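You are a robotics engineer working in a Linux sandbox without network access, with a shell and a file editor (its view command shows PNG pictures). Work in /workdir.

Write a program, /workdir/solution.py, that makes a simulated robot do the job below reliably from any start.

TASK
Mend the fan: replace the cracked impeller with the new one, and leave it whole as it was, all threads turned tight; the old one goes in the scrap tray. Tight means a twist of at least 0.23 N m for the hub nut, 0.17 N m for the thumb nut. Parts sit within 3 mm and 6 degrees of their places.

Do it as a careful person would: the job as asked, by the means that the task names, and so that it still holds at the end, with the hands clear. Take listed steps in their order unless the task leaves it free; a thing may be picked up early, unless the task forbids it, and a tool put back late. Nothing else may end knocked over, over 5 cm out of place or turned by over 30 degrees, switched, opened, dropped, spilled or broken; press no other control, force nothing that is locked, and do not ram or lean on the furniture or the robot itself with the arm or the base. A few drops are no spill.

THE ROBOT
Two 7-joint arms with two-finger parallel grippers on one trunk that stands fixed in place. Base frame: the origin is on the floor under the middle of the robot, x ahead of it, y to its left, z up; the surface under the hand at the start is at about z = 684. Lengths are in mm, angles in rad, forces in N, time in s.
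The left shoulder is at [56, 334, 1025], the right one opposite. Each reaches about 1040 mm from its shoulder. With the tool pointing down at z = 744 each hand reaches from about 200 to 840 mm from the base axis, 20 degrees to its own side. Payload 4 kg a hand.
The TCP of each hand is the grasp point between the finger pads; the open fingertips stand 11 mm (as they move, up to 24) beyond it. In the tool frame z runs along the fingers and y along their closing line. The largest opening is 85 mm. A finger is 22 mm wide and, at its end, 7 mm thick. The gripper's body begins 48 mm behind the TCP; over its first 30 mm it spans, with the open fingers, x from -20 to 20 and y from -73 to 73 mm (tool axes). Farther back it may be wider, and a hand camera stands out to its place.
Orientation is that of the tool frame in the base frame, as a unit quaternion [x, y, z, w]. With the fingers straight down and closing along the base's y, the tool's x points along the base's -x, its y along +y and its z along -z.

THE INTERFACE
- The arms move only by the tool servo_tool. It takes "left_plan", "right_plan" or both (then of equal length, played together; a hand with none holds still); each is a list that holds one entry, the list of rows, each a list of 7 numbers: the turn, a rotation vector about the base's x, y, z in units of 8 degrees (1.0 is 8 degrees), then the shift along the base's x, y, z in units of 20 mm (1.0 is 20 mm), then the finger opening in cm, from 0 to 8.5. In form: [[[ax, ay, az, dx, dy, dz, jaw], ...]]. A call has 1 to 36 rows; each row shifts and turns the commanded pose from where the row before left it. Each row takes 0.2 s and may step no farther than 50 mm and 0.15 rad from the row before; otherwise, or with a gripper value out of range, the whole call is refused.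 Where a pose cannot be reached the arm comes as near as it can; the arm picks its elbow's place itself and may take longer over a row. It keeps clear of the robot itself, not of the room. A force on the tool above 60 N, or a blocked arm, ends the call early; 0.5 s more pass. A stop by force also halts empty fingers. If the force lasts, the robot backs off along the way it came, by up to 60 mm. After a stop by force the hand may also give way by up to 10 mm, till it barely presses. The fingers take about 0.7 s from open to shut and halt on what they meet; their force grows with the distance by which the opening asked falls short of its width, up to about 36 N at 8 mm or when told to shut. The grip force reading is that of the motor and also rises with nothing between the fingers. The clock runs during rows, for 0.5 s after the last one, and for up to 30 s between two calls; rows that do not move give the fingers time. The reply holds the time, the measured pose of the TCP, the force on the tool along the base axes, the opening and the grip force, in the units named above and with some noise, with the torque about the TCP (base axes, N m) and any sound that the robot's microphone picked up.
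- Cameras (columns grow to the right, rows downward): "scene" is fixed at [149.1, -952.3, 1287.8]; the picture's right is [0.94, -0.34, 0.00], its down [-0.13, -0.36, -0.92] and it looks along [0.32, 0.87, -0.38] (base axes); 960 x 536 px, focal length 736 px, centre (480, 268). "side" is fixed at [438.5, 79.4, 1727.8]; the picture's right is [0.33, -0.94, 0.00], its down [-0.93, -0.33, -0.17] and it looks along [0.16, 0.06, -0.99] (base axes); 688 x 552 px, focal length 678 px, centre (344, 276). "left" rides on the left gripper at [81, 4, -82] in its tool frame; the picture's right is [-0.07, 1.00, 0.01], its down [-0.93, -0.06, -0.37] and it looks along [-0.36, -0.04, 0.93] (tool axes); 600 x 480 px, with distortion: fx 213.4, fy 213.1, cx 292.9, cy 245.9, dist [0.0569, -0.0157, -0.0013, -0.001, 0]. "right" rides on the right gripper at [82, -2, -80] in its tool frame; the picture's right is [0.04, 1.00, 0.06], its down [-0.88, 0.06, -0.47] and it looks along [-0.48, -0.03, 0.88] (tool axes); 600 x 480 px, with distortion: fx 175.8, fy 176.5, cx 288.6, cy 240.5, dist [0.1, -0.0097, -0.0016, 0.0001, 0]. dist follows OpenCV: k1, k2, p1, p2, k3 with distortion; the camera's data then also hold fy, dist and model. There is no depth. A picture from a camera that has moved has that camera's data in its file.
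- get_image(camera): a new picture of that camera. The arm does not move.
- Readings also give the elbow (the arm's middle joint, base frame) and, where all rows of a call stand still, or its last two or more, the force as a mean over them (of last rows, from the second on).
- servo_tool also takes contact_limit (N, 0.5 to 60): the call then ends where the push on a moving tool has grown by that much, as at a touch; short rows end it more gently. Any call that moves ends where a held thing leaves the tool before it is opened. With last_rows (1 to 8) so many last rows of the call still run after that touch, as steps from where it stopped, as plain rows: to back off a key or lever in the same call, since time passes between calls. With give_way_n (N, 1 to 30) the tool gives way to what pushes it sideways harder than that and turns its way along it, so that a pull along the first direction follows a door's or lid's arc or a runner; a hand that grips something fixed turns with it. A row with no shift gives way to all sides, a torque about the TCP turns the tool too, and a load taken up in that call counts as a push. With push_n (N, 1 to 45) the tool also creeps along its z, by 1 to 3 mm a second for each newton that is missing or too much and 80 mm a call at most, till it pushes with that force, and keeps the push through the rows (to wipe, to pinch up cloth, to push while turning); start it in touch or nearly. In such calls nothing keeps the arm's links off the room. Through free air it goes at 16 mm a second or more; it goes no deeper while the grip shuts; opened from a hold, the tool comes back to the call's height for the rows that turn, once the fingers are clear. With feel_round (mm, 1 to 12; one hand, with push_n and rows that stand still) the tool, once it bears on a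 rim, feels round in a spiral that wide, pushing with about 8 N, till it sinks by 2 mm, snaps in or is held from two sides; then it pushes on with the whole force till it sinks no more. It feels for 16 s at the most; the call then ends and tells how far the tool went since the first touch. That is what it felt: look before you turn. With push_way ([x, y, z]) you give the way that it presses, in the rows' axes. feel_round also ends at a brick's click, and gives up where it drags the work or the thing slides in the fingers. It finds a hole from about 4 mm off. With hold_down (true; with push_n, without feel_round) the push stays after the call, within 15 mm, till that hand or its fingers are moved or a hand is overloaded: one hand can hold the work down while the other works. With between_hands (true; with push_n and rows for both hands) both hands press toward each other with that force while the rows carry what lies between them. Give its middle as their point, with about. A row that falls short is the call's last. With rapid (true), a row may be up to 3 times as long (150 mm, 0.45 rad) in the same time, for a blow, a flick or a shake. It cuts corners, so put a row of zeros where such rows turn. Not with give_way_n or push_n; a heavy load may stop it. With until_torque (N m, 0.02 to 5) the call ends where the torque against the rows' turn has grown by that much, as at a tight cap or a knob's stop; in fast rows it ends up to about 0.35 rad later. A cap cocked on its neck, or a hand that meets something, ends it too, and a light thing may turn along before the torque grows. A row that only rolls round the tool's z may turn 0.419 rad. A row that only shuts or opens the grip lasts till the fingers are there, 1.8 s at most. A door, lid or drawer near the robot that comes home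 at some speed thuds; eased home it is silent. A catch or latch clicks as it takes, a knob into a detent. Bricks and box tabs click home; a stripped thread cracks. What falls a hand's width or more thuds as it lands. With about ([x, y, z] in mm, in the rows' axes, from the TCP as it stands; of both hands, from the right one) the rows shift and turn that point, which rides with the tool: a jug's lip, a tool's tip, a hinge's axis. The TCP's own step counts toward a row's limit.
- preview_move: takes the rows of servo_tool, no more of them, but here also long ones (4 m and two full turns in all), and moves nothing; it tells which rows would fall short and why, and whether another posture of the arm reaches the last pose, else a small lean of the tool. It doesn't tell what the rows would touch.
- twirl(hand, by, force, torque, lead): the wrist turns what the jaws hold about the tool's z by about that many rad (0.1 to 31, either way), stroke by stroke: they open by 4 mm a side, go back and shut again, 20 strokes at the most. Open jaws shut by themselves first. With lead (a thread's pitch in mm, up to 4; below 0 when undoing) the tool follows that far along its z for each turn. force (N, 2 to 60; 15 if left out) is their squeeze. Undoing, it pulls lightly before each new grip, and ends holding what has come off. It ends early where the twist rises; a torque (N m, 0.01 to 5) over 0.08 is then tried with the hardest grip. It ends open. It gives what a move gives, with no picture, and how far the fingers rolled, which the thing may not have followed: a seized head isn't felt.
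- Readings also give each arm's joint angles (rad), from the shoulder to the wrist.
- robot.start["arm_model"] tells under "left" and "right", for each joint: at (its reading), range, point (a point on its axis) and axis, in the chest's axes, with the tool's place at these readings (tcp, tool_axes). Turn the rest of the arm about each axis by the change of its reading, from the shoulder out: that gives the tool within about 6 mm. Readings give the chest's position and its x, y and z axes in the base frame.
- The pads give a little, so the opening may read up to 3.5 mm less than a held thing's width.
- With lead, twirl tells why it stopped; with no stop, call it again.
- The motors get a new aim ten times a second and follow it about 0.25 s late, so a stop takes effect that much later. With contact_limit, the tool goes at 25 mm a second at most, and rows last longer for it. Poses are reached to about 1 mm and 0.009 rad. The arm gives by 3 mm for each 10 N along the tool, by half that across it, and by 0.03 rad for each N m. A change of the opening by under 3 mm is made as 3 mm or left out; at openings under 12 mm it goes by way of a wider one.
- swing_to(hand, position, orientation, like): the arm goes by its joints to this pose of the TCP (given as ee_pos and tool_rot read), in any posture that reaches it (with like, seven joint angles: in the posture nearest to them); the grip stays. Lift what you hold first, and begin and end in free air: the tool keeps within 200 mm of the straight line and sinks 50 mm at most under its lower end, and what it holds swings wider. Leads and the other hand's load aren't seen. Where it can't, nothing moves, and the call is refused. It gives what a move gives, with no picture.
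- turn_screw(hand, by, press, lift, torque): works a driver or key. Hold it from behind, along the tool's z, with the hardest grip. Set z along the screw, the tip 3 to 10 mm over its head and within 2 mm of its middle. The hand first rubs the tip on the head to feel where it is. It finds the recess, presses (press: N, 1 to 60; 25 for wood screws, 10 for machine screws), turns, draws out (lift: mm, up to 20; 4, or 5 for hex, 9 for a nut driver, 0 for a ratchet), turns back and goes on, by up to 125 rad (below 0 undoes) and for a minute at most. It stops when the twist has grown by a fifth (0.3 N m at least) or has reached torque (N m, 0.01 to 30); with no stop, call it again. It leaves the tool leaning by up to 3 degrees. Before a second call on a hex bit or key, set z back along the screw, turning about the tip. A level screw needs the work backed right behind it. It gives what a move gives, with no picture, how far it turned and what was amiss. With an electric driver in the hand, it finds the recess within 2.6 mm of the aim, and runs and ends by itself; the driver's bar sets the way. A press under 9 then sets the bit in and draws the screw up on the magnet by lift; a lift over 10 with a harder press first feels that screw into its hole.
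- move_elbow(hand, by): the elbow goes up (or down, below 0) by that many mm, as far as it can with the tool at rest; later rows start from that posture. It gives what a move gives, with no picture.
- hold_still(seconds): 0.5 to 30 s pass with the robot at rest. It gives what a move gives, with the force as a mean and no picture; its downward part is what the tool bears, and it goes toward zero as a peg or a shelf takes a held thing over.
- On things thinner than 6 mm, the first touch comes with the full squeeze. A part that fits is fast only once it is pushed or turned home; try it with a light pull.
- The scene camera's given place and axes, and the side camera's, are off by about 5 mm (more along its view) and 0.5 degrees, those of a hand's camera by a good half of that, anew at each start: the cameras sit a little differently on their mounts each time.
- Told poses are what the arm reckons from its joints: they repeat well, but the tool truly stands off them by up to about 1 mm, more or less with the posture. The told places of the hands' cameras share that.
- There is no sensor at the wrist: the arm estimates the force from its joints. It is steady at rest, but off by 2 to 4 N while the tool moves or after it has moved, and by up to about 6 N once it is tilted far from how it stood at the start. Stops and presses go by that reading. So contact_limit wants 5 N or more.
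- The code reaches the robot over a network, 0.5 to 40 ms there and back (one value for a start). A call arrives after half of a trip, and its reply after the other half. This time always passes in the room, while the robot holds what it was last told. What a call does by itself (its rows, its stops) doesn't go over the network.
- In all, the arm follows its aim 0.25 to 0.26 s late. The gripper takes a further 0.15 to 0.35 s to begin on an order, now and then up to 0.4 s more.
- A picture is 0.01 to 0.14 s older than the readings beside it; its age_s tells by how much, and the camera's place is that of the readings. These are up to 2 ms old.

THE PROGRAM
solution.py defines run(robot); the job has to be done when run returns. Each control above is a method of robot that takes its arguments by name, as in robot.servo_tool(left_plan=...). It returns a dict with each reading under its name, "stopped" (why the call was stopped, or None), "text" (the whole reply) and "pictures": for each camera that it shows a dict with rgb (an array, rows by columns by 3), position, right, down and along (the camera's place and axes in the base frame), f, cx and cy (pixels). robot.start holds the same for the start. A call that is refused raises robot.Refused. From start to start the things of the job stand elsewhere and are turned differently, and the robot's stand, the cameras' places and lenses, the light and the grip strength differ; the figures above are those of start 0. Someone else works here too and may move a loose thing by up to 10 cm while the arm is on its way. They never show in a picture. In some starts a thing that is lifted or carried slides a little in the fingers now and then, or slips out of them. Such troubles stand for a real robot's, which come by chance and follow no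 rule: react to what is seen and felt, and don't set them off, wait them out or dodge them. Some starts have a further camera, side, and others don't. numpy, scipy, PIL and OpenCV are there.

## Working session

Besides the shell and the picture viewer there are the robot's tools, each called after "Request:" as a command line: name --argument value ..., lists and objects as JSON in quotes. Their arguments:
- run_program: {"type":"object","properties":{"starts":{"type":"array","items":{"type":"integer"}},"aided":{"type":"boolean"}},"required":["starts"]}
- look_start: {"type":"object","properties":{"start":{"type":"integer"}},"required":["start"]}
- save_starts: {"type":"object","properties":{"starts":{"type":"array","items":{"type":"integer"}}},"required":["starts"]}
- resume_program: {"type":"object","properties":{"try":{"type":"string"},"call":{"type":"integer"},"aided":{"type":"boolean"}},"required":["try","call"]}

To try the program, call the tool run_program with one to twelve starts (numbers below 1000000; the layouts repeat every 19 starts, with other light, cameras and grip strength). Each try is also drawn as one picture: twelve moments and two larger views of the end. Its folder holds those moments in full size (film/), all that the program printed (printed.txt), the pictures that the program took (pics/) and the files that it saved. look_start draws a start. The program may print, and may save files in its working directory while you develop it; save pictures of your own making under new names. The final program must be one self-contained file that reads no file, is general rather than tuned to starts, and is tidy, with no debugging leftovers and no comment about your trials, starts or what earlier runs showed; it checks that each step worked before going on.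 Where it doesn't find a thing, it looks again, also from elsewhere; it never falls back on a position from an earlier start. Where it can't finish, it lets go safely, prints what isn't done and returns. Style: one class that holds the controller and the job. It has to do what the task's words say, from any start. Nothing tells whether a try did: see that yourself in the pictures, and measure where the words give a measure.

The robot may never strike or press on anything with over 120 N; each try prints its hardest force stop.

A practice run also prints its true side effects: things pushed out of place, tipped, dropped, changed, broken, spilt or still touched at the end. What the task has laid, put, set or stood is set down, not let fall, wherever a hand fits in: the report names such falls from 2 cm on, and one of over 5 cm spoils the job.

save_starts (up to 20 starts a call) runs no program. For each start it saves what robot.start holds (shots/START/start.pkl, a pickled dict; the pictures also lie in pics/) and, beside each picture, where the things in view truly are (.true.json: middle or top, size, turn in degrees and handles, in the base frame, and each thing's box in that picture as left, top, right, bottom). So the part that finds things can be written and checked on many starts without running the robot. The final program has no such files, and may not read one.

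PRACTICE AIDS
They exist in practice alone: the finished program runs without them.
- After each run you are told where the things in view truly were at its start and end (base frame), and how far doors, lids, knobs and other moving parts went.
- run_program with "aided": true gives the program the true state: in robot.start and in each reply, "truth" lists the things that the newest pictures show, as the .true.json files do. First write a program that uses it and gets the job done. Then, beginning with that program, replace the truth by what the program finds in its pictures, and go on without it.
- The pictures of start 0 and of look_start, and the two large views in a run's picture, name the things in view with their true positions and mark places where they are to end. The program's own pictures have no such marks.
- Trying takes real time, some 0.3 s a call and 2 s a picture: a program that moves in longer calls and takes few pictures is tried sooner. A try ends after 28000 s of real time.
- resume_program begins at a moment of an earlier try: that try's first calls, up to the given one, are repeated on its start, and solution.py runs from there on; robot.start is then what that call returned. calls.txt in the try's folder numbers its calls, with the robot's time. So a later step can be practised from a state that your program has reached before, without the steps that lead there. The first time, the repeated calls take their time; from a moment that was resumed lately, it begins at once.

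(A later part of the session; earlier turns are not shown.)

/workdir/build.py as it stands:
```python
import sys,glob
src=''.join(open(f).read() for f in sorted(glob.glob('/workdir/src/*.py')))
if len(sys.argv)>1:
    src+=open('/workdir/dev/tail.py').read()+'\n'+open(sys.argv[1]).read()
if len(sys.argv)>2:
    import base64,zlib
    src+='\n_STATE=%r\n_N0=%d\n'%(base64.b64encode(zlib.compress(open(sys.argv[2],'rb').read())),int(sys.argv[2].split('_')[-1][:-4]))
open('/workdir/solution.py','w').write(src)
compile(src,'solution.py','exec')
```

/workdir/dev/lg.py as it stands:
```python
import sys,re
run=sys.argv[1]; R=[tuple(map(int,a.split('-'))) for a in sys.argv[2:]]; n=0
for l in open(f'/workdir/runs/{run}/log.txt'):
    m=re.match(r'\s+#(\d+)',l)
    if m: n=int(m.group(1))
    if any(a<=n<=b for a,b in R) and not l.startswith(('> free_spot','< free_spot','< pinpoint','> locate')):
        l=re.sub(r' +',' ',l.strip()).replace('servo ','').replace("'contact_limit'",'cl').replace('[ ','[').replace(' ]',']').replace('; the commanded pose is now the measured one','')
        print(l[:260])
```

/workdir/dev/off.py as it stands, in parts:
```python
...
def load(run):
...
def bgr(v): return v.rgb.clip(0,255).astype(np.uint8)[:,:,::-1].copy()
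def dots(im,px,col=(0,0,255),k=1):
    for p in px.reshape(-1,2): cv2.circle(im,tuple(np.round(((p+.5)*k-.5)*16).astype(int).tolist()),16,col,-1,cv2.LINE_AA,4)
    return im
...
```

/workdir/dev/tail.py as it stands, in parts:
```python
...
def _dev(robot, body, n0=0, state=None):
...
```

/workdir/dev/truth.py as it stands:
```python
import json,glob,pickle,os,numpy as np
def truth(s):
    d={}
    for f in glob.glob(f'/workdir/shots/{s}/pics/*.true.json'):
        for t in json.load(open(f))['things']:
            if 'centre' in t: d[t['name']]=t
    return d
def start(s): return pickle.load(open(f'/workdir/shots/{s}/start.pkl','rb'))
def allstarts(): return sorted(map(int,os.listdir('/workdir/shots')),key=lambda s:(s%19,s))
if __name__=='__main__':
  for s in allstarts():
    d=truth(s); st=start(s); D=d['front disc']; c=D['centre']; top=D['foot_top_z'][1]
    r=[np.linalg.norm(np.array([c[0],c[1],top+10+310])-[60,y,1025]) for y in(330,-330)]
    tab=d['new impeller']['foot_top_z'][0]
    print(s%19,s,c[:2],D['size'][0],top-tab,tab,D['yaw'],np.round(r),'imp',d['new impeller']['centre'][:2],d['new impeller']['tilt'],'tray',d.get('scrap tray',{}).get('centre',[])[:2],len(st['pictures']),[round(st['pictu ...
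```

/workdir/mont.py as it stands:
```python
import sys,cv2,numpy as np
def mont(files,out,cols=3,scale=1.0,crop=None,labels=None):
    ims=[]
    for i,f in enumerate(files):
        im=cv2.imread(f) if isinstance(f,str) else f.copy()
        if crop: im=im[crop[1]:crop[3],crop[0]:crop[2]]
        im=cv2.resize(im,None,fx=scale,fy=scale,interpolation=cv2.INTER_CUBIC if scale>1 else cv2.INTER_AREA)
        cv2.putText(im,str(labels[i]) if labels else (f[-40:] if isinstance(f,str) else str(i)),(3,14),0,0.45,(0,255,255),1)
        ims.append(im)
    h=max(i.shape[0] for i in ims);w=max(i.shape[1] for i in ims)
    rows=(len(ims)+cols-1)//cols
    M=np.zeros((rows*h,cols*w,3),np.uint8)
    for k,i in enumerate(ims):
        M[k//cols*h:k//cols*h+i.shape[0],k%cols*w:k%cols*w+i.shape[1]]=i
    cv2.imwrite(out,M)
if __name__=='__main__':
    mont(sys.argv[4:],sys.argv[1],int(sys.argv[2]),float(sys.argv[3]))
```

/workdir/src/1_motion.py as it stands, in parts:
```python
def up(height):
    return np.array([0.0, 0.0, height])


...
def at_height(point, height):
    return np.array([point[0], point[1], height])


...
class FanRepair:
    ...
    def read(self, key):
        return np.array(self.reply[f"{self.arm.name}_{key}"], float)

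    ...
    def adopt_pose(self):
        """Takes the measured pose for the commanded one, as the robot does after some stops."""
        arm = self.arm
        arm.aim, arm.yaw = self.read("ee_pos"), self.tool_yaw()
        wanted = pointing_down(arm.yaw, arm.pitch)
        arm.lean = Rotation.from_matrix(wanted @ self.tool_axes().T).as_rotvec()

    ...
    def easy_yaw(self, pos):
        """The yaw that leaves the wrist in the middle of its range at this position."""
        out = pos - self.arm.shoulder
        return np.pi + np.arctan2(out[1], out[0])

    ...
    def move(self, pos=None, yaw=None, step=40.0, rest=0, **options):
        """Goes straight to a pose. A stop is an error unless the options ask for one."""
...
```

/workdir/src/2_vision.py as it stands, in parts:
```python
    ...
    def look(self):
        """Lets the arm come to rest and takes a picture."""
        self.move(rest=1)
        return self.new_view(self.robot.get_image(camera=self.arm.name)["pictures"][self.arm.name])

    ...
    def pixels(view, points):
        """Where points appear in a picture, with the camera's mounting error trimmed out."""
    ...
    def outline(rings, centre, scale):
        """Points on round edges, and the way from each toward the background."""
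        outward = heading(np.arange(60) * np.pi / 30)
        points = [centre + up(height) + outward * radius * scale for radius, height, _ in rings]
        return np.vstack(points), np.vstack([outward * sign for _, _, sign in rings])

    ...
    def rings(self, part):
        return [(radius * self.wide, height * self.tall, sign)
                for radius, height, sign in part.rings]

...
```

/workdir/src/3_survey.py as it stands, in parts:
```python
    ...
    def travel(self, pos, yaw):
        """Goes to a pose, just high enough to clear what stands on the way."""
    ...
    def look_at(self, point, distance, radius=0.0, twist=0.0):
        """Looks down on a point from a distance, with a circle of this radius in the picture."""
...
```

View /workdir/v/a.png

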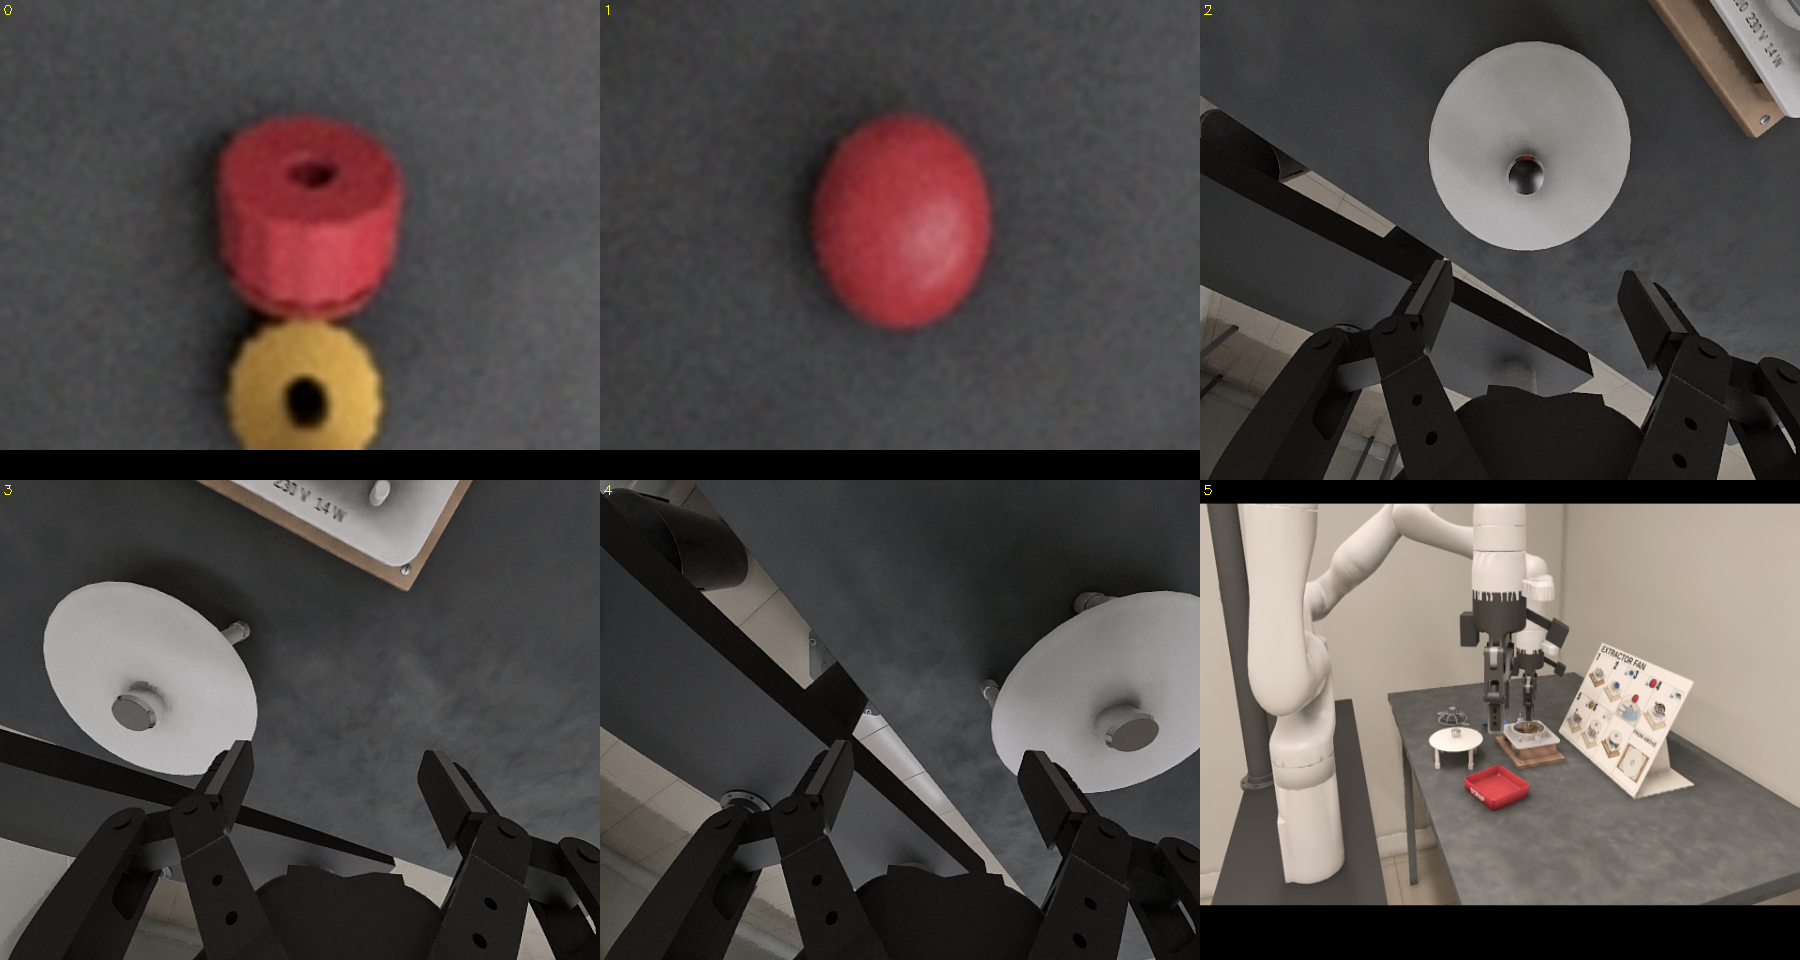

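```bash
cd /workdir && cat > dev/held.py <<'E'
import sys,re,glob,numpy as np
for f in sorted(glob.glob(f'/workdir/runs/{sys.argv[1]}_*/log.txt')):
    prev=None;n=0;last=''
    for l in open(f):
        m=re.match(r'\s+#(\d+)',l)
        if m: n=int(m.group(1)); last=l
        m=re.match(r'\s+HELD (.*) \[(.*)\] tilt (\d+)',l)
        if m:
            e=np.r_[np.array(m.group(2).split(),float),int(m.group(3))]
            if prev is not None and prev[0]>=n-2 and prev[2]==m.group(1) and abs(e-prev[1]).max()>2.1: print(f.split('/')[3],n,m.group(1),prev[1],e,re.sub(' +',' ',last)[40:150].strip())
            elif (prev is None or prev[0]<n-2) and abs(e).max()>2.5 and 'nut' not in m.group(1): print(f.split('/')[3],n,m.group(1),'first',e)
            prev=n,e,m.group(1)
E
python3 dev/held.py 016; grep -c feel_round runs/016_*/log.txt; grep -h -B8 feel_round runs/016_*/log.txt | grep -h "HELD\|feel_round" | grep -B1 feel_round | sed 's/.*feel_round//' | cut -c1-110 | grep -v "^--"
```

```text
016_start38 295 hub nut [ 0.6 -0.2 -0.6  0. ] [-32.5  50.8 -92.8 115. ] aw -95.4 F [-0.7 0.6 -0.4] Mz 0.16 w 0.0 39.1 j7 -1.068 stopped in row 10 (left hand): the held thing left the
016_start38 296 hub nut [-32.5  50.8 -92.8 115. ] [-33.3  51.7 -92.9 123. ] aw -95.4 F [-0.4 -0.1 -0.1] Mz 0.15 w 0.0 38.7 j7 -1.061
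016_start39 189 thumb nut [ -16.8 -244.7  -71.7    0. ] [ -16.2 -244.7  -78.     0. ] w -32.3 F [-1.1 -1.1 -1. ] Mz 0.08 w 20.8 79.7 j7 -2.297
016_start39 190 thumb nut [ -16.2 -244.7  -78.     0. ] [ -17.2 -244.5 -107.6    0. ] w -32.3 F [-1. -1.2 -0.7] Mz -0.02 w 20.8 80.0 j7 -2.325
016_start39 191 thumb nut [ -17.2 -244.5 -107.6    0. ] [ 137.6 -277.8 -107.4    0. ] w 85.9 F [-1.9 -0.8 -0.4] Mz 0.03 w 20.8 79.5 j7 1.148
016_start39 192 thumb nut [ 137.6 -277.8 -107.4    0. ] [ 138.5 -278.8  -14.3    0. ] w 86.0 F [-1.6 -0.4 0. ] Mz 0.15 w 20.8 79.9 j7 1.164
016_start39 193 thumb nut [ 138.5 -278.8  -14.3    0. ] [ 138.  -277.6   -0.     0. ] w 85.9 F [-2.1 0. 2. ] Mz 0.18 w 20.8 80.0 j7 1.161 {'contact_limit': 6.0} TOUCH
016_start39 304 new impeller first [-4.4  0.7 -0.3  0. ]
016_start39 306 new impeller [-5.3  0.4  0.4  0. ] [-3.3 -3.7 -0.2  0. ] -116.5 F [1.1 1.3 0.5] Mz 0.29 w 27.9 79.7 j7 -0.595
016_start41 467 front disc [ 0.4 -0.5  0.4  0. ] [ 0.3  0.3 -3.4  1. ] ] yaw -150.0 F [ 0.5 1.9 -0.8] Mz -0.08 w 28.8 46.4 j7 -0.028
016_start49 142 thumb nut [ 1.6 -0.6  0.1  0. ] [  65.2  173.1 -127.3   90. ] w -140.5 F [ 0.8 -0.9 0.7] Mz 0.03 w 0.0 63.3 j7 -0.49 heard: thud|stopped in row 15 (left hand): the held thi
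016_start49 143 thumb nut [  65.2  173.1 -127.3   90. ] [ -11.8 -331.9 -126.2    0. ] w -140.5 F [ 0.7 -1.1 0.8] Mz 0.04 w 0.0 70.0 j7 -0.49
016_start49 238 new impeller [ 1.8  0.4 -0.2  0. ] [-0.9  1.  -0.5  1. ] -84.7 F [-1.1 -1.4 -0.7] Mz -0.19 w 30.0 87.5 j7 0.253
016_start50 325 guard [-0.3  1.4 -0.   0. ] [ 0.4  3.2 -5.8  5. ] yaw -154.5 F [-1.3 1.1 0.7] Mz 0.04 w 22.0 67.6 j7 0.269 {'push_n': 8, 'feel_round': 4} the right tool went s
016_start50 326 guard [ 0.4  3.2 -5.8  5. ] [ 0.7  1.8 -3.2  2. ] aw -154.2 F [-1.4 3.2 -0.2] Mz 0.04 w 22.0 67.9 j7 0.223 {'contact_limit': 6.0} TOUCH
016_start50 332 guard [ 0.2  1.2 -2.3  2. ] [-0.3  0.5  0.8  0. ] w -134.5 F [-1.6 1.5 0.2] Mz 0.02 w 22.0 67.7 j7 0.188 {'contact_limit': 6.0} TOUCH
016_start50 485 front disc [0.2 1.3 0.8 0. ] [ 0.3 -0.8 -1.7  2. ] yaw 163.9 F [-2. 1.2 -2.6] Mz 0.03 w 25.2 67.8 j7 -1.216
016_start50 493 front disc [ 0.1 -0.2 -2.1  2. ] [-1.5  2.3 -3.3  3. ] yaw 165.9 F [-0.9 1.3 1.2] Mz 0.03 w 25.2 67.9 j7 -1.216 {'push_n': 8, 'feel_round': 4} the right tool went si
016_start54 144 thumb nut [-114.    77.1  -71.7    0. ] [-113.7   78.   -78.8    0. ] -25.2 F [-0.2 -0.2 1.4] Mz 0.0 w 20.5 95.4 j7 -2.506
016_start54 145 thumb nut [-113.7   78.   -78.8    0. ] [-113.6   77.8 -106.6    0. ] w -25.2 F [-1.6 -0.1 -0.2] Mz 0.16 w 20.5 95.9 j7 -2.527
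016_start54 146 thumb nut [-113.6   77.8 -106.6    0. ] [  49.3  -23.8 -107.3    0. ] aw 161.7 F [-1.1 -0.2 -0.3] Mz 0.06 w 20.5 95.6 j7 0.384
016_start54 147 thumb nut [  49.3  -23.8 -107.3    0. ] [ 49.2 -23.2 -13.4   0. ] aw 161.7 F [-1.1 -1. 1.6] Mz 0.2 w 20.5 96.0 j7 0.485
016_start54 148 thumb nut [ 49.2 -23.2 -13.4   0. ] [ 48.3 -23.3  -1.4   0. ] aw 161.7 F [-0.3 0.1 -0.4] Mz 0.08 w 20.5 96.2 j7 0.496 {'contact_limit': 6.0} TOUCH
runs/016_start26/log.txt:0
runs/016_start29/log.txt:0
runs/016_start32/log.txt:4
runs/016_start38/log.txt:0
runs/016_start39/log.txt:2
runs/016_start41/log.txt:1
runs/016_start42/log.txt:0
runs/016_start47/log.txt:1
runs/016_start49/log.txt:1
runs/016_start50/log.txt:3
runs/016_start53/log.txt:0
runs/016_start54/log.txt:0
          HELD hub nut [0.6 0.1 0.6] tilt 0
': 4} the right tool went since the first touch: [-0.8, -0.5, -2.9]|stopped in row 3 (right hand): it sank and
          HELD thumb nut [1.1 0.9 0.2] tilt 0
': 4} the right tool went since the first touch: [-1.0, -0.6, -5.4]|stopped in row 3 (right hand): it sank and
          HELD thumb nut [0.3 0.3 0.7] tilt 0
': 4} the right tool went since the first touch: [-0.4, -0.2, -0.5]
          HELD front disc [ 0.9  0.6 -0. ] tilt 0
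': 4} the right tool went since the first touch: [-0.7, -0.6, -7.4]|stopped in row 3 (right hand): it sank and
          HELD new impeller [0.1 0.4 0.7] tilt 0
': 4} the left tool went since the first touch: [-1.7, 0.0, -2.2]|stopped in row 3 (left hand): it sank and be
          HELD new impeller [0.3 0.1 0.7] tilt 0
': 4} the left tool went since the first touch: [-0.1, 0.5, -6.9]|stopped in row 3 (left hand): it sank and be
          HELD thumb nut [ 0.3 -0.8  0.2] tilt 0
': 4} the right tool went since the first touch: [-0.2, -0.1, -0.1]|stopped in row 3 (right hand): it sank and
          HELD front disc [ 0.5 -0.9  2.1] tilt 1
': 4} the right tool went since the first touch: [3.6, -6.5, -13.8]|stopped in row 3 (right hand): it sank and
          HELD new impeller [-0.3 -0.2  0.5] tilt 0
': 4} the left tool went since the first touch: [-1.1, 0.4, -22.0]|stopped in row 3 (left hand): it sank and b
          HELD new impeller [ 0.   0.9 -0.1] tilt 0
': 4} the right tool went since the first touch: [-0.2, -1.1, -19.5]|stopped in row 3 (right hand): it sank an
          HELD guard [-0.3  1.4 -0. ] tilt 0
': 4} the right tool went since the first touch: [2.6, -3.4, -5.3]|stopped in row 3 (right hand): it sank and 
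          HELD front disc [ 0.1 -0.2 -2.1] tilt 2
': 4} the right tool went since the first touch: [3.4, -2.9, -9.9]|stopped in row 3 (right hand): it sank and 
```

```bash
cd /workdir && cat > dev/x_imp.py <<'E'
def run(robot):
    def body(J):
        J.arm=J.arms[0]; J.arm.jaw=0.0; J.arm.lean=np.zeros(3)
        def show(t):
            tr=[x for x in J.reply['truth'] if x['name']=='cracked impeller']
            print(t,J.read('ee_pos'),J.read('ft_force'),J.reply['left_moment'],J.reply.get('heard'),tr and (tr[0]['foot_top_z'],tr[0]['yaw'],tr[0]['tilt']))
        p=J.read('ee_pos'); J.adopt_pose(); y=J.arm.yaw
        for k in range(1,5): J.move(p+up(1.5*k),rest=2); show('up%d'%k)
        for a in (.15,-.15,0): J.move(yaw=y+a,rest=2); show('yaw%.2f'%a)
        for d in ((2,0),(0,2),(-2,0),(0,-2),(0,0)): J.move(p+[*d,6],rest=2); show(str(d))
        for a in (.9,-.9,0): J.move(yaw=y+a,rest=2); show('yaw%.2f'%a)
    _dev(robot, body, 213)
E
python3 build.py dev/x_imp.py
```

```text
(no output)
```

Request:
resume_program --try "016_start54" --call 213 --aided true

```text
start 54: the program ran to its end; ended at 497 s after 15 calls; force stops 0; side effects: fan cracked is still touched; picture: runs/017_start54/film.png
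truly, at the start (base frame, mm): new impeller middle [577.0, 214.0, 702.0], turned 94.0 degrees; finger guard middle [614.0, 36.0, 766.0], turned -91.0 degrees; hub nut middle [614.0, 36.0, 759.0], turned -91.0 degrees; thumb nut middle [615.0, 99.0, 759.0], turned -91.0 degrees; thumb nut middle [614.0, -27.0, 759.0], turned -91.0 degrees; front disc middle [614.0, 36.0, 772.0], turned -91.0 degrees; cracked impeller middle [615.0, 36.0, 740.0], turned -91.0 degrees; scrap tray top [455.0, -137.0, 694.0], turned -73.0 degrees; scrap tray middle [455.0, -137.0, 703.0], turned -73.0 degrees; leaflet middle [836.0, -82.0, 803.0], turned -90.0 degrees
truly, at the end (base frame, mm): new impeller middle [577.0, 214.0, 702.0], turned 94.0 degrees; finger guard middle [468.0, 319.0, 708.0], turned -64.0 degrees; thumb nut middle [454.0, 199.0, 697.0], turned 68.0 degrees; thumb nut middle [502.0, 176.0, 697.0], turned 96.0 degrees; front disc middle [408.0, 52.0, 727.0], turned -113.0 degrees; cracked impeller middle [615.0, 36.0, 747.0], turned -90.0 degrees; scrap tray top [455.0, -137.0, 694.0], turned -73.0 degrees; leaflet middle [836.0, -82.0, 803.0], turned -90.0 degrees; scrap tray middle [455.0, -137.0, 703.0], turned -73.0 degrees
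up1 [614.9  35.4 768.1] [-0.7  0.5 -5.1] [-0.09, -0.25, 0.23] None ([729.0, 752.0], -91.0, 0)
up2 [614.9  35.4 768.1] [-0.8  0.5 -8.4] [-0.07, -0.26, 0.23] None ([729.0, 752.0], -91.0, 0)
up3 [614.9  35.4 768.1] [ -0.3   0.1 -13.2] [-0.09, -0.3, 0.25] None ([729.0, 752.0], -91.0, 0)
up4 [614.9  35.4 768.1] [  0.1  -0.6 -14.8] [-0.1, -0.3, 0.24] None ([729.0, 752.0], -91.0, 0)
yaw0.15 [614.7  35.7 768.3] [ -1.6  -1.1 -13.7] [0.01, -0.63, 0.17] None ([729.0, 752.0], -82.0, 0)
yaw-0.15 [614.5  36.1 768.8] [ -1.5  -1.7 -12.6] [0.43, -0.3, 0.33] None ([729.0, 753.0], -99.0, 0)
yaw0.00 [614.7  36.4 769. ] [ -2.   -0.8 -10.9] [0.14, -0.09, 0.12] None ([730.0, 753.0], -91.0, 0)
(2, 0) [614.7  36.4 769. ] [-4.8  0.4 -8.8] [0.14, -0.09, 0.14] None ([730.0, 753.0], -91.0, 0)
(0, 2) [614.7  36.4 769. ] [ -1.   -2.9 -10. ] [0.21, -0.02, 0.17] None ([730.0, 753.0], -91.0, 0)
(-2, 0) [614.6  36.4 769.1] [  1.5  -1.8 -10.6] [0.16, 0.0, 0.14] None ([730.0, 753.0], -91.0, 0)
(0, -2) [614.6  36.4 769.1] [-1.6  2.  -9.3] [0.11, -0.09, 0.14] None ([730.0, 753.0], -90.0, 0)
(0, 0) [614.6  36.4 769.1] [  0.4  -0.8 -10. ] [0.18, -0.05, 0.19] None ([730.0, 753.0], -90.0, 0)
yaw0.90 [614.8  35.7 770.5] [ -0.4   0.1 -10.3] [0.38, -0.36, 0.21] None ([731.0, 754.0], -39.0, 0)
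yaw-0.90 [615.2  36.  774.3] [-1.7 -0.8  0.2] [0.22, -0.31, 0.14] None ([735.0, 758.0], -142.0, 0)
yaw0.00 [615.2  35.8 774.4] [-1.  -0.2  0.5] [0.2, -0.17, 0.12] None ([735.0, 758.0], -90.0, 0)
```

```bash
cd /workdir && python3 dev/lg.py 016_start39 294-308 | cut -c1-150; python3 dev/lg.py 016_start41 463-478 | cut -c1-150;  python3 dev/lg.py 016_start50 482-500 | cut -c1-150
```

```text
#294 PIC
vote blue [372.9 -302. 649.] 0.68
CMP new impeller [373.1 -302.2 649.] err [4.1 1.8 0.] yaw -65.3 -65.0 tilt 0
#295 635s r [373.1 -301.9 708.5] yaw -175.2 F [-0.5 0.4 0.6] Mz 0.28 w 38.4 0.0 j7 -0.661
#296 636s r [372.4 -302.6 699.6] yaw -175.2 F [0. 1.4 0.4] Mz 0.11 w 38.8 0.0 j7 -0.667
#297 636s r [372.2 -302.7 699.6] yaw -175.2 F [0. 1.7 0.5] Mz 0.1 w 38.8 0.0 j7 -0.667
#298 637s r [373.9 -301.5 699.4] yaw -174.7 F [0.1 0.7 -0.6] Mz 0.05 w 38.8 0.0 j7 -0.663
#299 638s r [372.2 -302.1 699.2] yaw -174.7 F [-0.1 1. -0.1] Mz 0.03 w 38.8 0.1 j7 -0.661
#300 639s r [373.7 -302.7 699.6] yaw -175.3 F [0. 1.1 -0.5] Mz -0.04 w 38.8 0.0 j7 -0.665
#301 640s r [372.5 -302.2 699.5] yaw -174.7 F [0.9 1.4 -0.8] Mz 0.0 w 38.8 0.0 j7 -0.661
#302 642s r [373.3 -301.5 687.4] yaw -174.7 F [0.9 0.7 0.3] Mz 0.22 w 38.8 0.1 j7 -0.663 {cl: 6.0}
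#303 643s r [373.3 -301.5 687.6] yaw -174.7 F [0.9 0.6 0.8] Mz 0.2 w 27.9 79.6 j7 -0.663
#304 645s r [372.7 -301.7 699.9] yaw -174.7 F [0.4 0.9 -0.7] Mz -0.01 w 27.9 80.2 j7 -0.656
HELD new impeller [-4.4 0.7 -0.3] tilt 0
> set_down [[264. 80. 649.]] #304
#305 646s r [372.6 -301.4 774.2] yaw -174.7 F [0.8 0.6 -1.3] Mz 0.26 w 27.9 79.5 j7 -0.641
HELD new impeller [-5.3 0.4 0.4] tilt 0
#306 649s r [264.4 80. 773.8] yaw -116.5 F [1.1 1.3 0.5] Mz 0.29 w 27.9 79.7 j7 -0.595
HELD new impeller [-3.3 -3.7 -0.2] tilt 0
#307 651s r [264.2 80.8 702.5] yaw -116.5 F [0.7 0.7 0.] Mz 0.15 w 27.9 79.9 j7 -0.689
HELD new impeller [-3.1 -3.5 0.1] tilt 0
#308 654s r [264.6 80.2 687.4] yaw -116.4 F [0.5 1.4 0.] Mz 0.22 w 27.9 79.5 j7 -0.702 {cl: 6.0} TOUCH
HELD new impeller [-3.5 -2.9 0.2] tilt 0
#463 989s r [332.7 -174.3 968.9] yaw -150.0 F [-0.6 1.6 0.8] Mz -0.08 w 40.0 0.1 j7 0.337
#464 992s r [333.1 -174.5 946.] yaw -150.1 F [-0.3 0.8 1.2] Mz 0.07 w 40.0 0.1 j7 0.401 {cl: 6.0}
#465 993s r [333.2 -174.4 946.1] yaw -150.1 F [-0.3 0.8 1.2] Mz -0.05 w 28.8 46.7 j7 0.403
#466 994s r [332.5 -173.6 959.] yaw -150.0 F [-0.5 0.4 -1.4] Mz -0.14 w 28.8 46.6 j7 0.37
HELD front disc [0.4 -0.5 0.4] tilt 0
> insert [3.390,909.643] #466
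#467 995s r [332.6 -174.4 1072.8] yaw -150.0 F [0.5 1.9 -0.8] Mz -0.08 w 28.8 46.4 j7 -0.028
HELD front disc [0.3 0.3 -3.4] tilt 1
#468 998s r [555.6 -146.7 1072.3] yaw -165.6 F [-1.1 1. -0.3] Mz -0.1 w 28.8 46.9 j7 0.321
HELD front disc [0.3 -0.3 -1.9] tilt 1
#469 999s r [556.1 -147.2 1027.6] yaw -165.6 F [0. 0. -0.6] Mz 0.01 w 28.8 46.9 j7 0.37
HELD front disc [0.8 0.2 -2.2] tilt 1
#470 1001s r [556. -146.2 1017.8] yaw -165.6 F [0.2 1.8 0.3] Mz -0.01 w 28.8 47.1 j7 0.375 {cl: 6.0}
HELD front disc [0.9 0.2 -2.4] tilt 1
#471 1002s r [556.1 -146.4 1018.1] yaw -165.6 F [0. 1.7 0.4] Mz 0.0 w 28.8 47.2 j7 0.375
HELD front disc [0.8 -0.6 -2.7] tilt 1
#472 1004s r [555.7 -146.8 1003.4] yaw -166.0 F [1.5 0.5 1.] Mz -0.05 w 28.8 46.7 j7 0.38 {cl: 6.0} TOUCH
HELD front disc [1.2 -0.2 -2.] tilt 0
#473 1006s r [555.7 -147.1 1003.3] yaw -165.6 F [0.4 0.9 0.7] Mz -0.14 w 40.0 0.1 j7 0.387
#474 1007s r [555.9 -147.1 1023.3] yaw -165.6 F [0.8 0.8 -1.5] Mz -0.22 w 40.0 0.1 j7 0.367
> press_home [front disc] #474
> feel_height [[556.1 -146.7 995.],12] #474
#475 1008s r [555.7 -146.6 1032.8] yaw -165.6 F [-0.2 2.5 -0.9] Mz -0.17 w 40.0 0.1 j7 0.358
#476 1008s r [555.8 -147.7 1032.5] yaw -159.8 F [-0.9 3. -0.8] Mz -0.19 w 40.0 0.1 j7 0.449
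#477 1009s r [556.1 -147.2 1030.5] yaw -159.9 F [-0.7 2.1 0.4] Mz -0.14 w 40.0 0.0 j7 0.449
#478 1010s r [556.1 -147.1 1030.5] yaw -159.4 F [-0.6 2. 0.9] Mz -0.07 w 0.0 37.7 j7 0.456
#482 1013s r [380.2 -188.1 833.6] yaw -155.9 F [-1. 1.8 0.6] Mz 0.11 w 25.5 67.7 j7 -1.0
#483 1014s r [380.4 -188.1 846.2] yaw -156.0 F [-2.1 0.4 -2.9] Mz -0.05 w 25.5 67.7 j7 -0.981
HELD front disc [0.5 1.1 0.1] tilt 0
> insert [2.860,797.307] #483
#484 1015s r [379.7 -188.3 949.5] yaw -156.0 F [-0.5 0.8 -3.6] Mz -0.05 w 25.5 67.1 j7 -0.813
HELD front disc [0.2 1.3 0.8] tilt 0
#485 1017s r [563.6 -97.2 949.] yaw 163.9 F [-2. 1.2 -2.6] Mz 0.03 w 25.2 67.8 j7 -1.216
HELD front disc [0.3 -0.8 -1.7] tilt 2
#486 1018s r [562.3 -97.9 909.1] yaw 163.9 F [0. 2.2 -0.5] Mz 0.14 w 25.2 67.5 j7 -1.257
HELD front disc [0.6 -0.1 -1.8] tilt 2
#487 1020s r [562.9 -97.2 899.2] yaw 163.9 F [-1.2 0.1 -2.] Mz 0.17 w 25.2 67.4 j7 -1.262 {cl: 6.0}
HELD front disc [-0. -0.8 -1.9] tilt 2
#488 1020s r [562.9 -97.3 899.2] yaw 163.9 F [-1.1 0. -1.8] Mz 0.17 w 25.2 67.3 j7 -1.262
HELD front disc [-0. -0.7 -1.9] tilt 2
#489 1021s r [563. -97.3 899.3] yaw 163.9 F [-1. 0. -1.8] Mz 0.17 w 25.2 67.6 j7 -1.262
HELD front disc [-0.1 -0.7 -2.] tilt 2
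#490 1022s r [563.8 -96.6 899.4] yaw 163.9 F [-1.4 0.6 -1.9] Mz 0.07 w 25.2 67.7 j7 -1.265
HELD front disc [0.1 -1.4 -3.1] tilt 3
#491 1023s r [563. -96.8 899.3] yaw 163.9 F [-1. -0.4 -1.4] Mz -0.12 w 25.2 67.7 j7 -1.262
HELD front disc [-0.1 -0.2 -2.] tilt 2
#492 1025s r [562.8 -96.8 894.4] yaw 163.9 F [-2.2 0.7 0.8] Mz -0.13 w 25.2 67.8 j7 -1.265 {cl: 6.0} TOUCH
HELD front disc [0.1 -0.2 -2.1] tilt 2
#493 1039s r [566.4 -99.3 884.6] yaw 165.9 F [-0.9 1.3 1.2] Mz 0.03 w 25.2 67.9 j7 -1.216 {'push_n': 8, 'feel_round': 4} the right tool went since the
HELD front disc [-1.5 2.3 -3.3] tilt 3
#494 1040s r [566.4 -98.6 884.5] yaw 165.8 F [-2.5 0.8 4.9] Mz 0.0 w 25.2 67.3 j7 -1.22 {cl: 6.0}
HELD front disc [-1.5 1.6 -3.2] tilt 3
#495 1041s r [566.4 -99.6 884.2] yaw 165.7 F [-0.6 0.8 -0.7] Mz -0.03 w 36.8 0.0 j7 -1.211
#496 1042s r [566.1 -98.8 905.] yaw 165.7 F [-1.3 0.7 -1.8] Mz 0.09 w 36.8 0.0 j7 -1.192
> press_home [front disc] #496
> feel_height [[563.2 -96.9 873.],12] #496
#497 1043s r [566.2 -99. 911.] yaw 165.6 F [-1.1 0.8 -0.8] Mz 0.02 w 36.8 0.1 j7 -1.187
#498 1044s r [564. -97.1 911.7] yaw -155.0 F [-0.3 1.1 -0.6] Mz 0.03 w 36.8 0.2 j7 -0.574
#499 1045s r [563.9 -97.1 909.2] yaw -155.3 F [-0.9 0.8 0.] Mz 0.15 w 36.8 0.0 j7 -0.578
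#500 1047s r [563.9 -97.1 909.2] yaw -155.3 F [-0.9 0.8 0.] Mz 0.15 w 0.0 54.8 j7 -0.578
```

```bash
cd /workdir && grep -h "CMP" runs/016_*/log.txt | grep -i "impeller\|guard\|disc" | sed 's/ *CMP //; s/\[[^]]*\] err//' | sort | cut -c1-90; cat > /tmp/a.py <<'E'
exec(open('/workdir/dev/off.py').read())
J,V=load('016_start39')
v=V[294]; c=np.array([373.1,-302.2,649.]); 
im=cv2.resize(bgr(v),None,fx=3,fy=3,interpolation=cv2.INTER_CUBIC)
dots(im,J.pixels(v,J.outline(J.rings(J.new),c,1)[0]),k=3)
dots(im,J.pixels(v,J.outline(J.rings(J.new),np.array([369,-304,649.]),1)[0]),(0,255,0),k=3)
cv2.imwrite('/workdir/v/a.png',im[:600,500:1300]); print([a.trim for a in J.arms])
E
python3 /tmp/a.py; grep -h ^END runs/016_*/log.txt | cut -c1-220
```

```text
cracked impeller  [ 1.6  1.7 -0.6] yaw -67.0 -67.0 tilt 0
cracked impeller  [-0.3 -2.2 -0.3] yaw -113.5 -113.0 tilt 0
cracked impeller  [-1.7  0.7 -0.1] yaw -69.3 -69.0 tilt 0
front disc  [ 0.1 -0.6 -0.7] yaw -51.0 -49.0 tilt 0
front disc  [ 0.2 -1.2 -0.6] yaw -74.2 -73.0 tilt 0
front disc  [-0.1 -0.3 -0.1] yaw -108.4 -109.0 tilt 0
front disc  [-0.9 -0.  -0.3] yaw -80.3 -80.0 tilt 0
front disc  [-0.9 -0.2 -0.1] yaw -79.4 -79.0 tilt 0
front disc  [0.4 0.5 0. ] yaw -112.9 -112.0 tilt 0
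guard  [ 0.  -0.3 -0.7] yaw -75.2 -75.0 tilt 0
guard  [ 0.  -1.1 -0.7] yaw -60.3 -60.0 tilt 0
guard  [ 0.1  0.2 -0.1] yaw -66.9 -66.0 tilt 0
guard  [ 0.3 -0.5 -0.6] yaw -111.4 -111.0 tilt 0
guard  [-0.1  0.6  0. ] yaw -77.9 -78.0 tilt 0
guard  [-0.4  0.2  0. ] yaw -115.7 -115.0 tilt 0
guard  [-0.4  0.4 -0.1] yaw -111.4 -112.0 tilt 0
guard  [-0.5  0.3 -0.3] yaw -59.8 -60.0 tilt 0
new impeller  [ 0.5 -0.5  0. ] yaw -6.2 -6.0 tilt 0
new impeller  [ 0.7  1.1 -0.1] yaw -116.1 141.0 tilt 0
new impeller  [ 0.9 -0.4 -0.1] yaw -61.8 93.0 tilt 0
new impeller  [ 1.3  1.2 -0.3] yaw -71.4 135.0 tilt 0
new impeller  [-0.   0.4  0. ] yaw -10.8 41.0 tilt 0
new impeller  [-0.   1.1 -0.3] yaw -95.5 162.0 tilt 0
new impeller  [-0.3  0.1  0. ] yaw -5.3 -5.0 tilt 0
new impeller  [-0.3 -0.6 -0.7] yaw -105.1 -105.0 tilt 0
new impeller  [-0.7 -0.6 -0.1] yaw -102.6 52.0 tilt 0
new impeller  [-1.   0.2 -0.6] yaw -77.1 -128.0 tilt 0
new impeller  [-1.2  0.2 -0.6] yaw -76.6 -128.0 tilt 0
new impeller  [-1.6 -0.2  0. ] yaw -96.4 -45.0 tilt 0
new impeller  [-52.   32.2  -0.6] yaw -77.1 -128.0 tilt 0
new impeller  [4.1 1.8 0. ] yaw -65.3 -65.0 tilt 0
[array([ 1.64,  3.25, -2.26, -0.76, -0.82,  0.15]), array([0., 0., 0., 0., 0., 0.])]
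END table 703.2370621035955 wide 0.9684822541710785 tall 1.0767386091127094 fan [560.  -66.1 703.2] trim [[0.0, 0.0, 0.0, 0.0, 0.0, 0.0], [0.13, 0.09, 0.31, -0.17, 0.34, -0.03]]
END table 653.6370621035954 wide 0.9505900573784589 tall 0.904076738609113 fan [520.8 -95.2 653.6] trim [[0.0, 0.0, 0.0, 0.0, 0.0, 0.0], [-2.38, 1.1, -1.71, -0.11, -0.12, -0.01]]
END table 619.4370621035954 wide 1.0012458808642233 tall 0.9240607513988811 fan [601.6  -1.4 619.4] trim [[0.0, 0.0, 0.0, 0.0, 0.0, 0.0], [-1.98, 1.04, -0.35, 0.18, -0.76, -0.29]]
END table 683.7370621035955 wide 0.9658716098371031 tall 0.9488409272581929 fan [646.7 119.7 683.7] trim [[-3.75, 0.47, 2.77, -0.08, -0.13, -0.1], [0.0, 0.0, 0.0, 0.0, 0.0, 0.0]]
END table 649.0370621035954 wide 0.9612817225254712 tall 0.9344524380495602 fan [518.    4.2 649. ] trim [[1.64, 3.25, -2.26, -0.76, -0.82, 0.15], [0.0, 0.0, 0.0, 0.0, 0.0, 0.0]]
END table 850.7370621035955 wide 1.0618474193628402 tall 1.1534772182254194 fan [ 556.1 -146.7  850.7] trim [[0.0, 0.0, 0.0, 0.0, 0.0, 0.0], [-1.72, 0.62, -1.4, -0.2, -0.37, 0.03]]
END table 802.8370621035954 wide 1.0866714374192672 tall 1.2078337330135893 fan [639.    3.6 802.8] trim [[-0.68, -0.5, 1.23, -0.01, -0.3, 0.75], [0.0, 0.0, 0.0, 0.0, 0.0, 0.0]]
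END table 783.9370621035954 wide 1.0835765950063438 tall 1.2030375699440448 fan [ 671.  -135.4  783.9] trim [[0.0, 0.0, 0.0, 0.0, 0.0, 0.0], [-5.58, -2.75, -1.64, -0.21, -0.53, -0.06]]
END table 804.0370621035954 wide 1.0389189390962434 tall 1.145483613109512 fan [570.7  52.2 804. ] trim [[-0.34, 1.33, -0.11, -0.82, -0.21, 0.06], [0.0, 0.0, 0.0, 0.0, 0.0, 0.0]]
END table 744.3370621035954 wide 0.9450670508506434 tall 1.0287769784172667 fan [563.2 -96.9 744.3] trim [[0.0, 0.0, 0.0, 0.0, 0.0, 0.0], [-1.66, 4.71, -0.5, -0.31, 0.24, 0.04]]
END table 653.9370621035954 wide 0.9995880314279336 tall 0.9832134292565947 fan [589.2 108.4 653.9] trim [[2.77, -0.05, -0.22, 0.19, -0.13, -0.07], [0.0, 0.0, 0.0, 0.0, 0.0, 0.0]]
END table 690.0370621035954 wide 0.9623395722243582 tall 0.947242206235012 fan [615.1  35.7 690. ] trim [[3.11, 3.74, -2.26, -0.28, 0.19, -0.02], [0.0, 0.0, 0.0, 0.0, 0.0, 0.0]]
```

View /workdir/v/a.png

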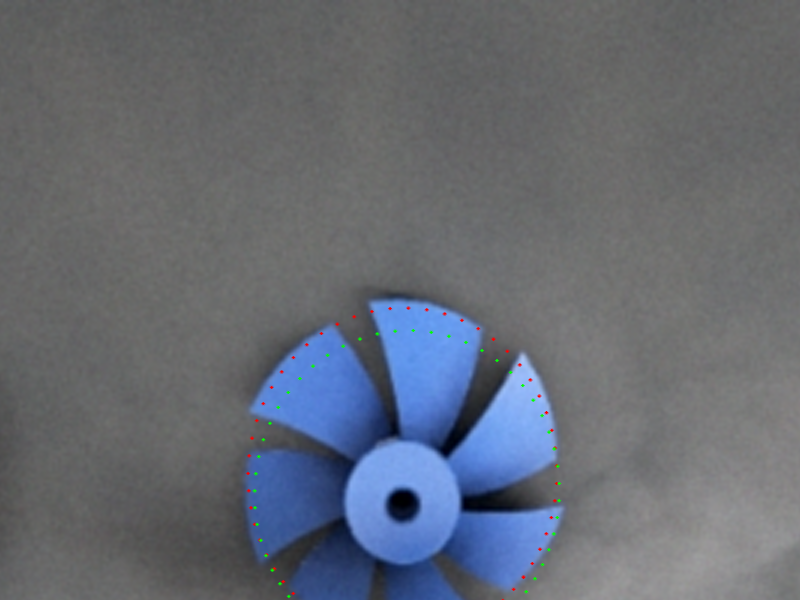

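```bash
cd /workdir && cat > dev/x_slip.py <<'E'
def run(robot):
    def body(J):
        J.arm=J.arms[0]; J.arm.jaw=19.8; J.adopt_pose(); J.arm.lean=np.zeros(3)
        def show(t):
            tr=[(x['centre'],x['tilt']) for x in J.reply['truth'] if x['name']=='thumb nut']
            print(t,J.reply['time_s'],J.read('ee_pos'),J.read('ft_force'),J.read('width'),J.read('gripper_force'),J.reply.get('heard'),J.reply['stopped'],tr)
        J.move(); show('jaw')
        J.move(at_height(J.arm.aim,958.1)); show('up')
        s=np.array([524.,236,958.1])
        J.move(s,J.easy_yaw(s),rapid=False); show('go')
        for k in range(4): J.move(rapid=False); show('w')
    _dev(robot, body, 140)
E
python3 build.py dev/x_slip.py
```

```text
(no output)
```

Request:
resume_program --try "016_start49" --call 140 --aided true

```text
start 49: the program ran to its end; ended at 334 s after 7 calls; force stops 0; side effects: none; picture: runs/018_start49/film.png
truly, at the start (base frame, mm): new impeller middle [456.0, -267.0, 818.0], turned -45.0 degrees; finger guard middle [572.0, 52.0, 896.0], turned -93.0 degrees; hub nut middle [572.0, 52.0, 887.0], turned -93.0 degrees; thumb nut middle [576.0, 121.0, 887.0], turned -93.0 degrees; thumb nut middle [567.0, -17.0, 887.0], turned -93.0 degrees; front disc middle [572.0, 52.0, 903.0], turned -93.0 degrees; cracked impeller middle [573.0, 52.0, 865.0], turned -93.0 degrees; scrap tray top [664.0, 237.0, 808.0], turned -16.0 degrees; scrap tray middle [664.0, 237.0, 820.0], turned -16.0 degrees
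truly, at the end (base frame, mm): new impeller middle [456.0, -267.0, 818.0], turned -45.0 degrees; finger guard middle [572.0, 52.0, 896.0], turned -93.0 degrees; hub nut middle [572.0, 52.0, 887.0], turned -93.0 degrees; thumb nut middle [565.0, 231.0, 816.0], turned 131.0 degrees; thumb nut middle [528.0, -131.0, 812.0], turned 51.0 degrees; front disc middle [361.0, 119.0, 849.0], turned -122.0 degrees; cracked impeller middle [573.0, 52.0, 865.0], turned -93.0 degrees; scrap tray top [664.0, 237.0, 808.0], turned -16.0 degrees; scrap tray middle [664.0, 237.0, 820.0], turned -16.0 degrees; leaflet middle [918.0, 78.0, 940.0], turned -82.0 degrees
jaw 325.4 [574.2 121.1 926.2] [ 1.9 -0.9 -0.6] 22.8 22.7 None None [([576.0, 121.0, 906.0], 0), ([528.0, -131.0, 812.0], 0)]
up 326.9 [574.8 120.8 956.8] [0.6 0.1 0.3] 22.8 23.0 None None [([576.0, 120.0, 937.0], 0), ([528.0, -131.0, 812.0], 0)]
go 330.5 [539.9 200.3 957.5] [ 0.5 -1.   0. ] 19.1 0.1 thud stopped in row 15 (left hand): the held thing left the tool; the commanded pose is now the measured one [([565.0, 231.0, 816.0], 90), ([528.0, -131.0, 812.0], 0)]
w 331.4 [540.  200.5 957.4] [ 0.5 -1.1 -0.4] 19.1 0.0 None None [([565.0, 231.0, 816.0], 90), ([528.0, -131.0, 812.0], 0)]
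w 332.2 [540.  200.5 957.4] [ 0.6 -1.  -0.3] 19.1 0.4 None None [([565.0, 231.0, 816.0], 90), ([528.0, -131.0, 812.0], 0)]
w 332.9 [540.  200.5 957.4] [ 0.7 -1.1 -0.3] 19.1 0.1 None None [([565.0, 231.0, 816.0], 90), ([528.0, -131.0, 812.0], 0)]
w 333.6 [540.  200.5 957.4] [ 0.6 -1.  -0.4] 19.1 0.0 None None [([565.0, 231.0, 816.0], 90), ([528.0, -131.0, 812.0], 0)]
```

```bash
cd /workdir && cat runs/018_start49/calls.txt | tail -9; cat > dev/x_slip.py <<'E'
def run(robot):
    def body(J):
        J.arm=J.worker; J.arm.jaw=19.8; J.adopt_pose(); J.arm.lean=np.zeros(3)
        J.move()
        J.move(at_height(J.arm.aim,958.1))
        s=np.array([524.,236,958.1])
        J.move(s,J.easy_yaw(s),rapid=False)
        p=np.array([565.,231,816])
        for tw in (0,-1.6,1.6): J.look_at(p,135,0,tw)
        for way in range(4):
            y=J.easy_yaw(p)+(way-1.5)*1.57
            J.travel(p+up(120),y)
            J.travel(p+up(60 if way in(1,2) else 110),y); J.look()
        print([x for x in J.reply['truth'] if x['name']=='thumb nut'])
    _dev(robot, body, 140,_STATE)
E
python3 build.py dev/x_slip.py runs/016_start49/state_109.pkl
```

```text
139 322.7 s servo_tool
140 324.2 s servo_tool
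141 325.4 s servo_tool
142 326.9 s servo_tool
143 330.5 s servo_tool
144 331.4 s servo_tool
145 332.2 s servo_tool
146 332.9 s servo_tool
147 333.6 s servo_tool
```

Request:
resume_program --try "016_start49" --call 140 --aided true

```text
start 49: the program ran to its end; ended at 386 s after 49 calls; force stops 0; side effects: none; picture: runs/019_start49/film.png
truly, at the start (base frame, mm): new impeller middle [456.0, -267.0, 818.0], turned -45.0 degrees; finger guard middle [572.0, 52.0, 896.0], turned -93.0 degrees; hub nut middle [572.0, 52.0, 887.0], turned -93.0 degrees; thumb nut middle [576.0, 121.0, 887.0], turned -93.0 degrees; thumb nut middle [567.0, -17.0, 887.0], turned -93.0 degrees; front disc middle [572.0, 52.0, 903.0], turned -93.0 degrees; cracked impeller middle [573.0, 52.0, 865.0], turned -93.0 degrees; scrap tray top [664.0, 237.0, 808.0], turned -16.0 degrees; scrap tray middle [664.0, 237.0, 820.0], turned -16.0 degrees
truly, at the end (base frame, mm): new impeller middle [456.0, -267.0, 818.0], turned -45.0 degrees; finger guard middle [572.0, 52.0, 896.0], turned -93.0 degrees; hub nut middle [572.0, 52.0, 887.0], turned -93.0 degrees; thumb nut middle [553.0, 405.0, 815.0], turned 77.0 degrees; thumb nut middle [528.0, -131.0, 812.0], turned 51.0 degrees; front disc middle [361.0, 119.0, 849.0], turned -122.0 degrees; cracked impeller middle [573.0, 52.0, 865.0], turned -93.0 degrees; scrap tray top [664.0, 237.0, 808.0], turned -16.0 degrees; scrap tray middle [664.0, 237.0, 820.0], turned -16.0 degrees; leaflet middle [918.0, 78.0, 940.0], turned -82.0 degrees
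[{'name': 'thumb nut', 'centre': [553.0, 405.0, 815.0], 'size': [22.0, 22.0, 16.0], 'yaw': 77.0, 'tilt': 53, 'foot_top_z': [801.0, 829.0]}, {'name': 'thumb nut', 'centre': [528.0, -131.0, 812.0], 'size': [22.0, 22.0, 16.0], 'yaw': 51.0, 'tilt': 0, 'foot_top_z': [804.0, 820.0]}]
```

```bash
cd /workdir; cat > /tmp/a.py <<'E'
exec(open('/workdir/dev/off.py').read())
J,V=load('019_start49')
ims=[]
for n,v in V.items():
    p=J.pixels(v,np.array([565.,231,816]))
    ims.append(cv2.resize(cv2.getRectSubPix(bgr(v),(80,70),tuple(map(float,p))),None,fx=5,fy=5,interpolation=cv2.INTER_CUBIC))
mont(ims,'/workdir/v/a.png',4)
E
python3 /tmp/a.py
```

```text
(no output)
```

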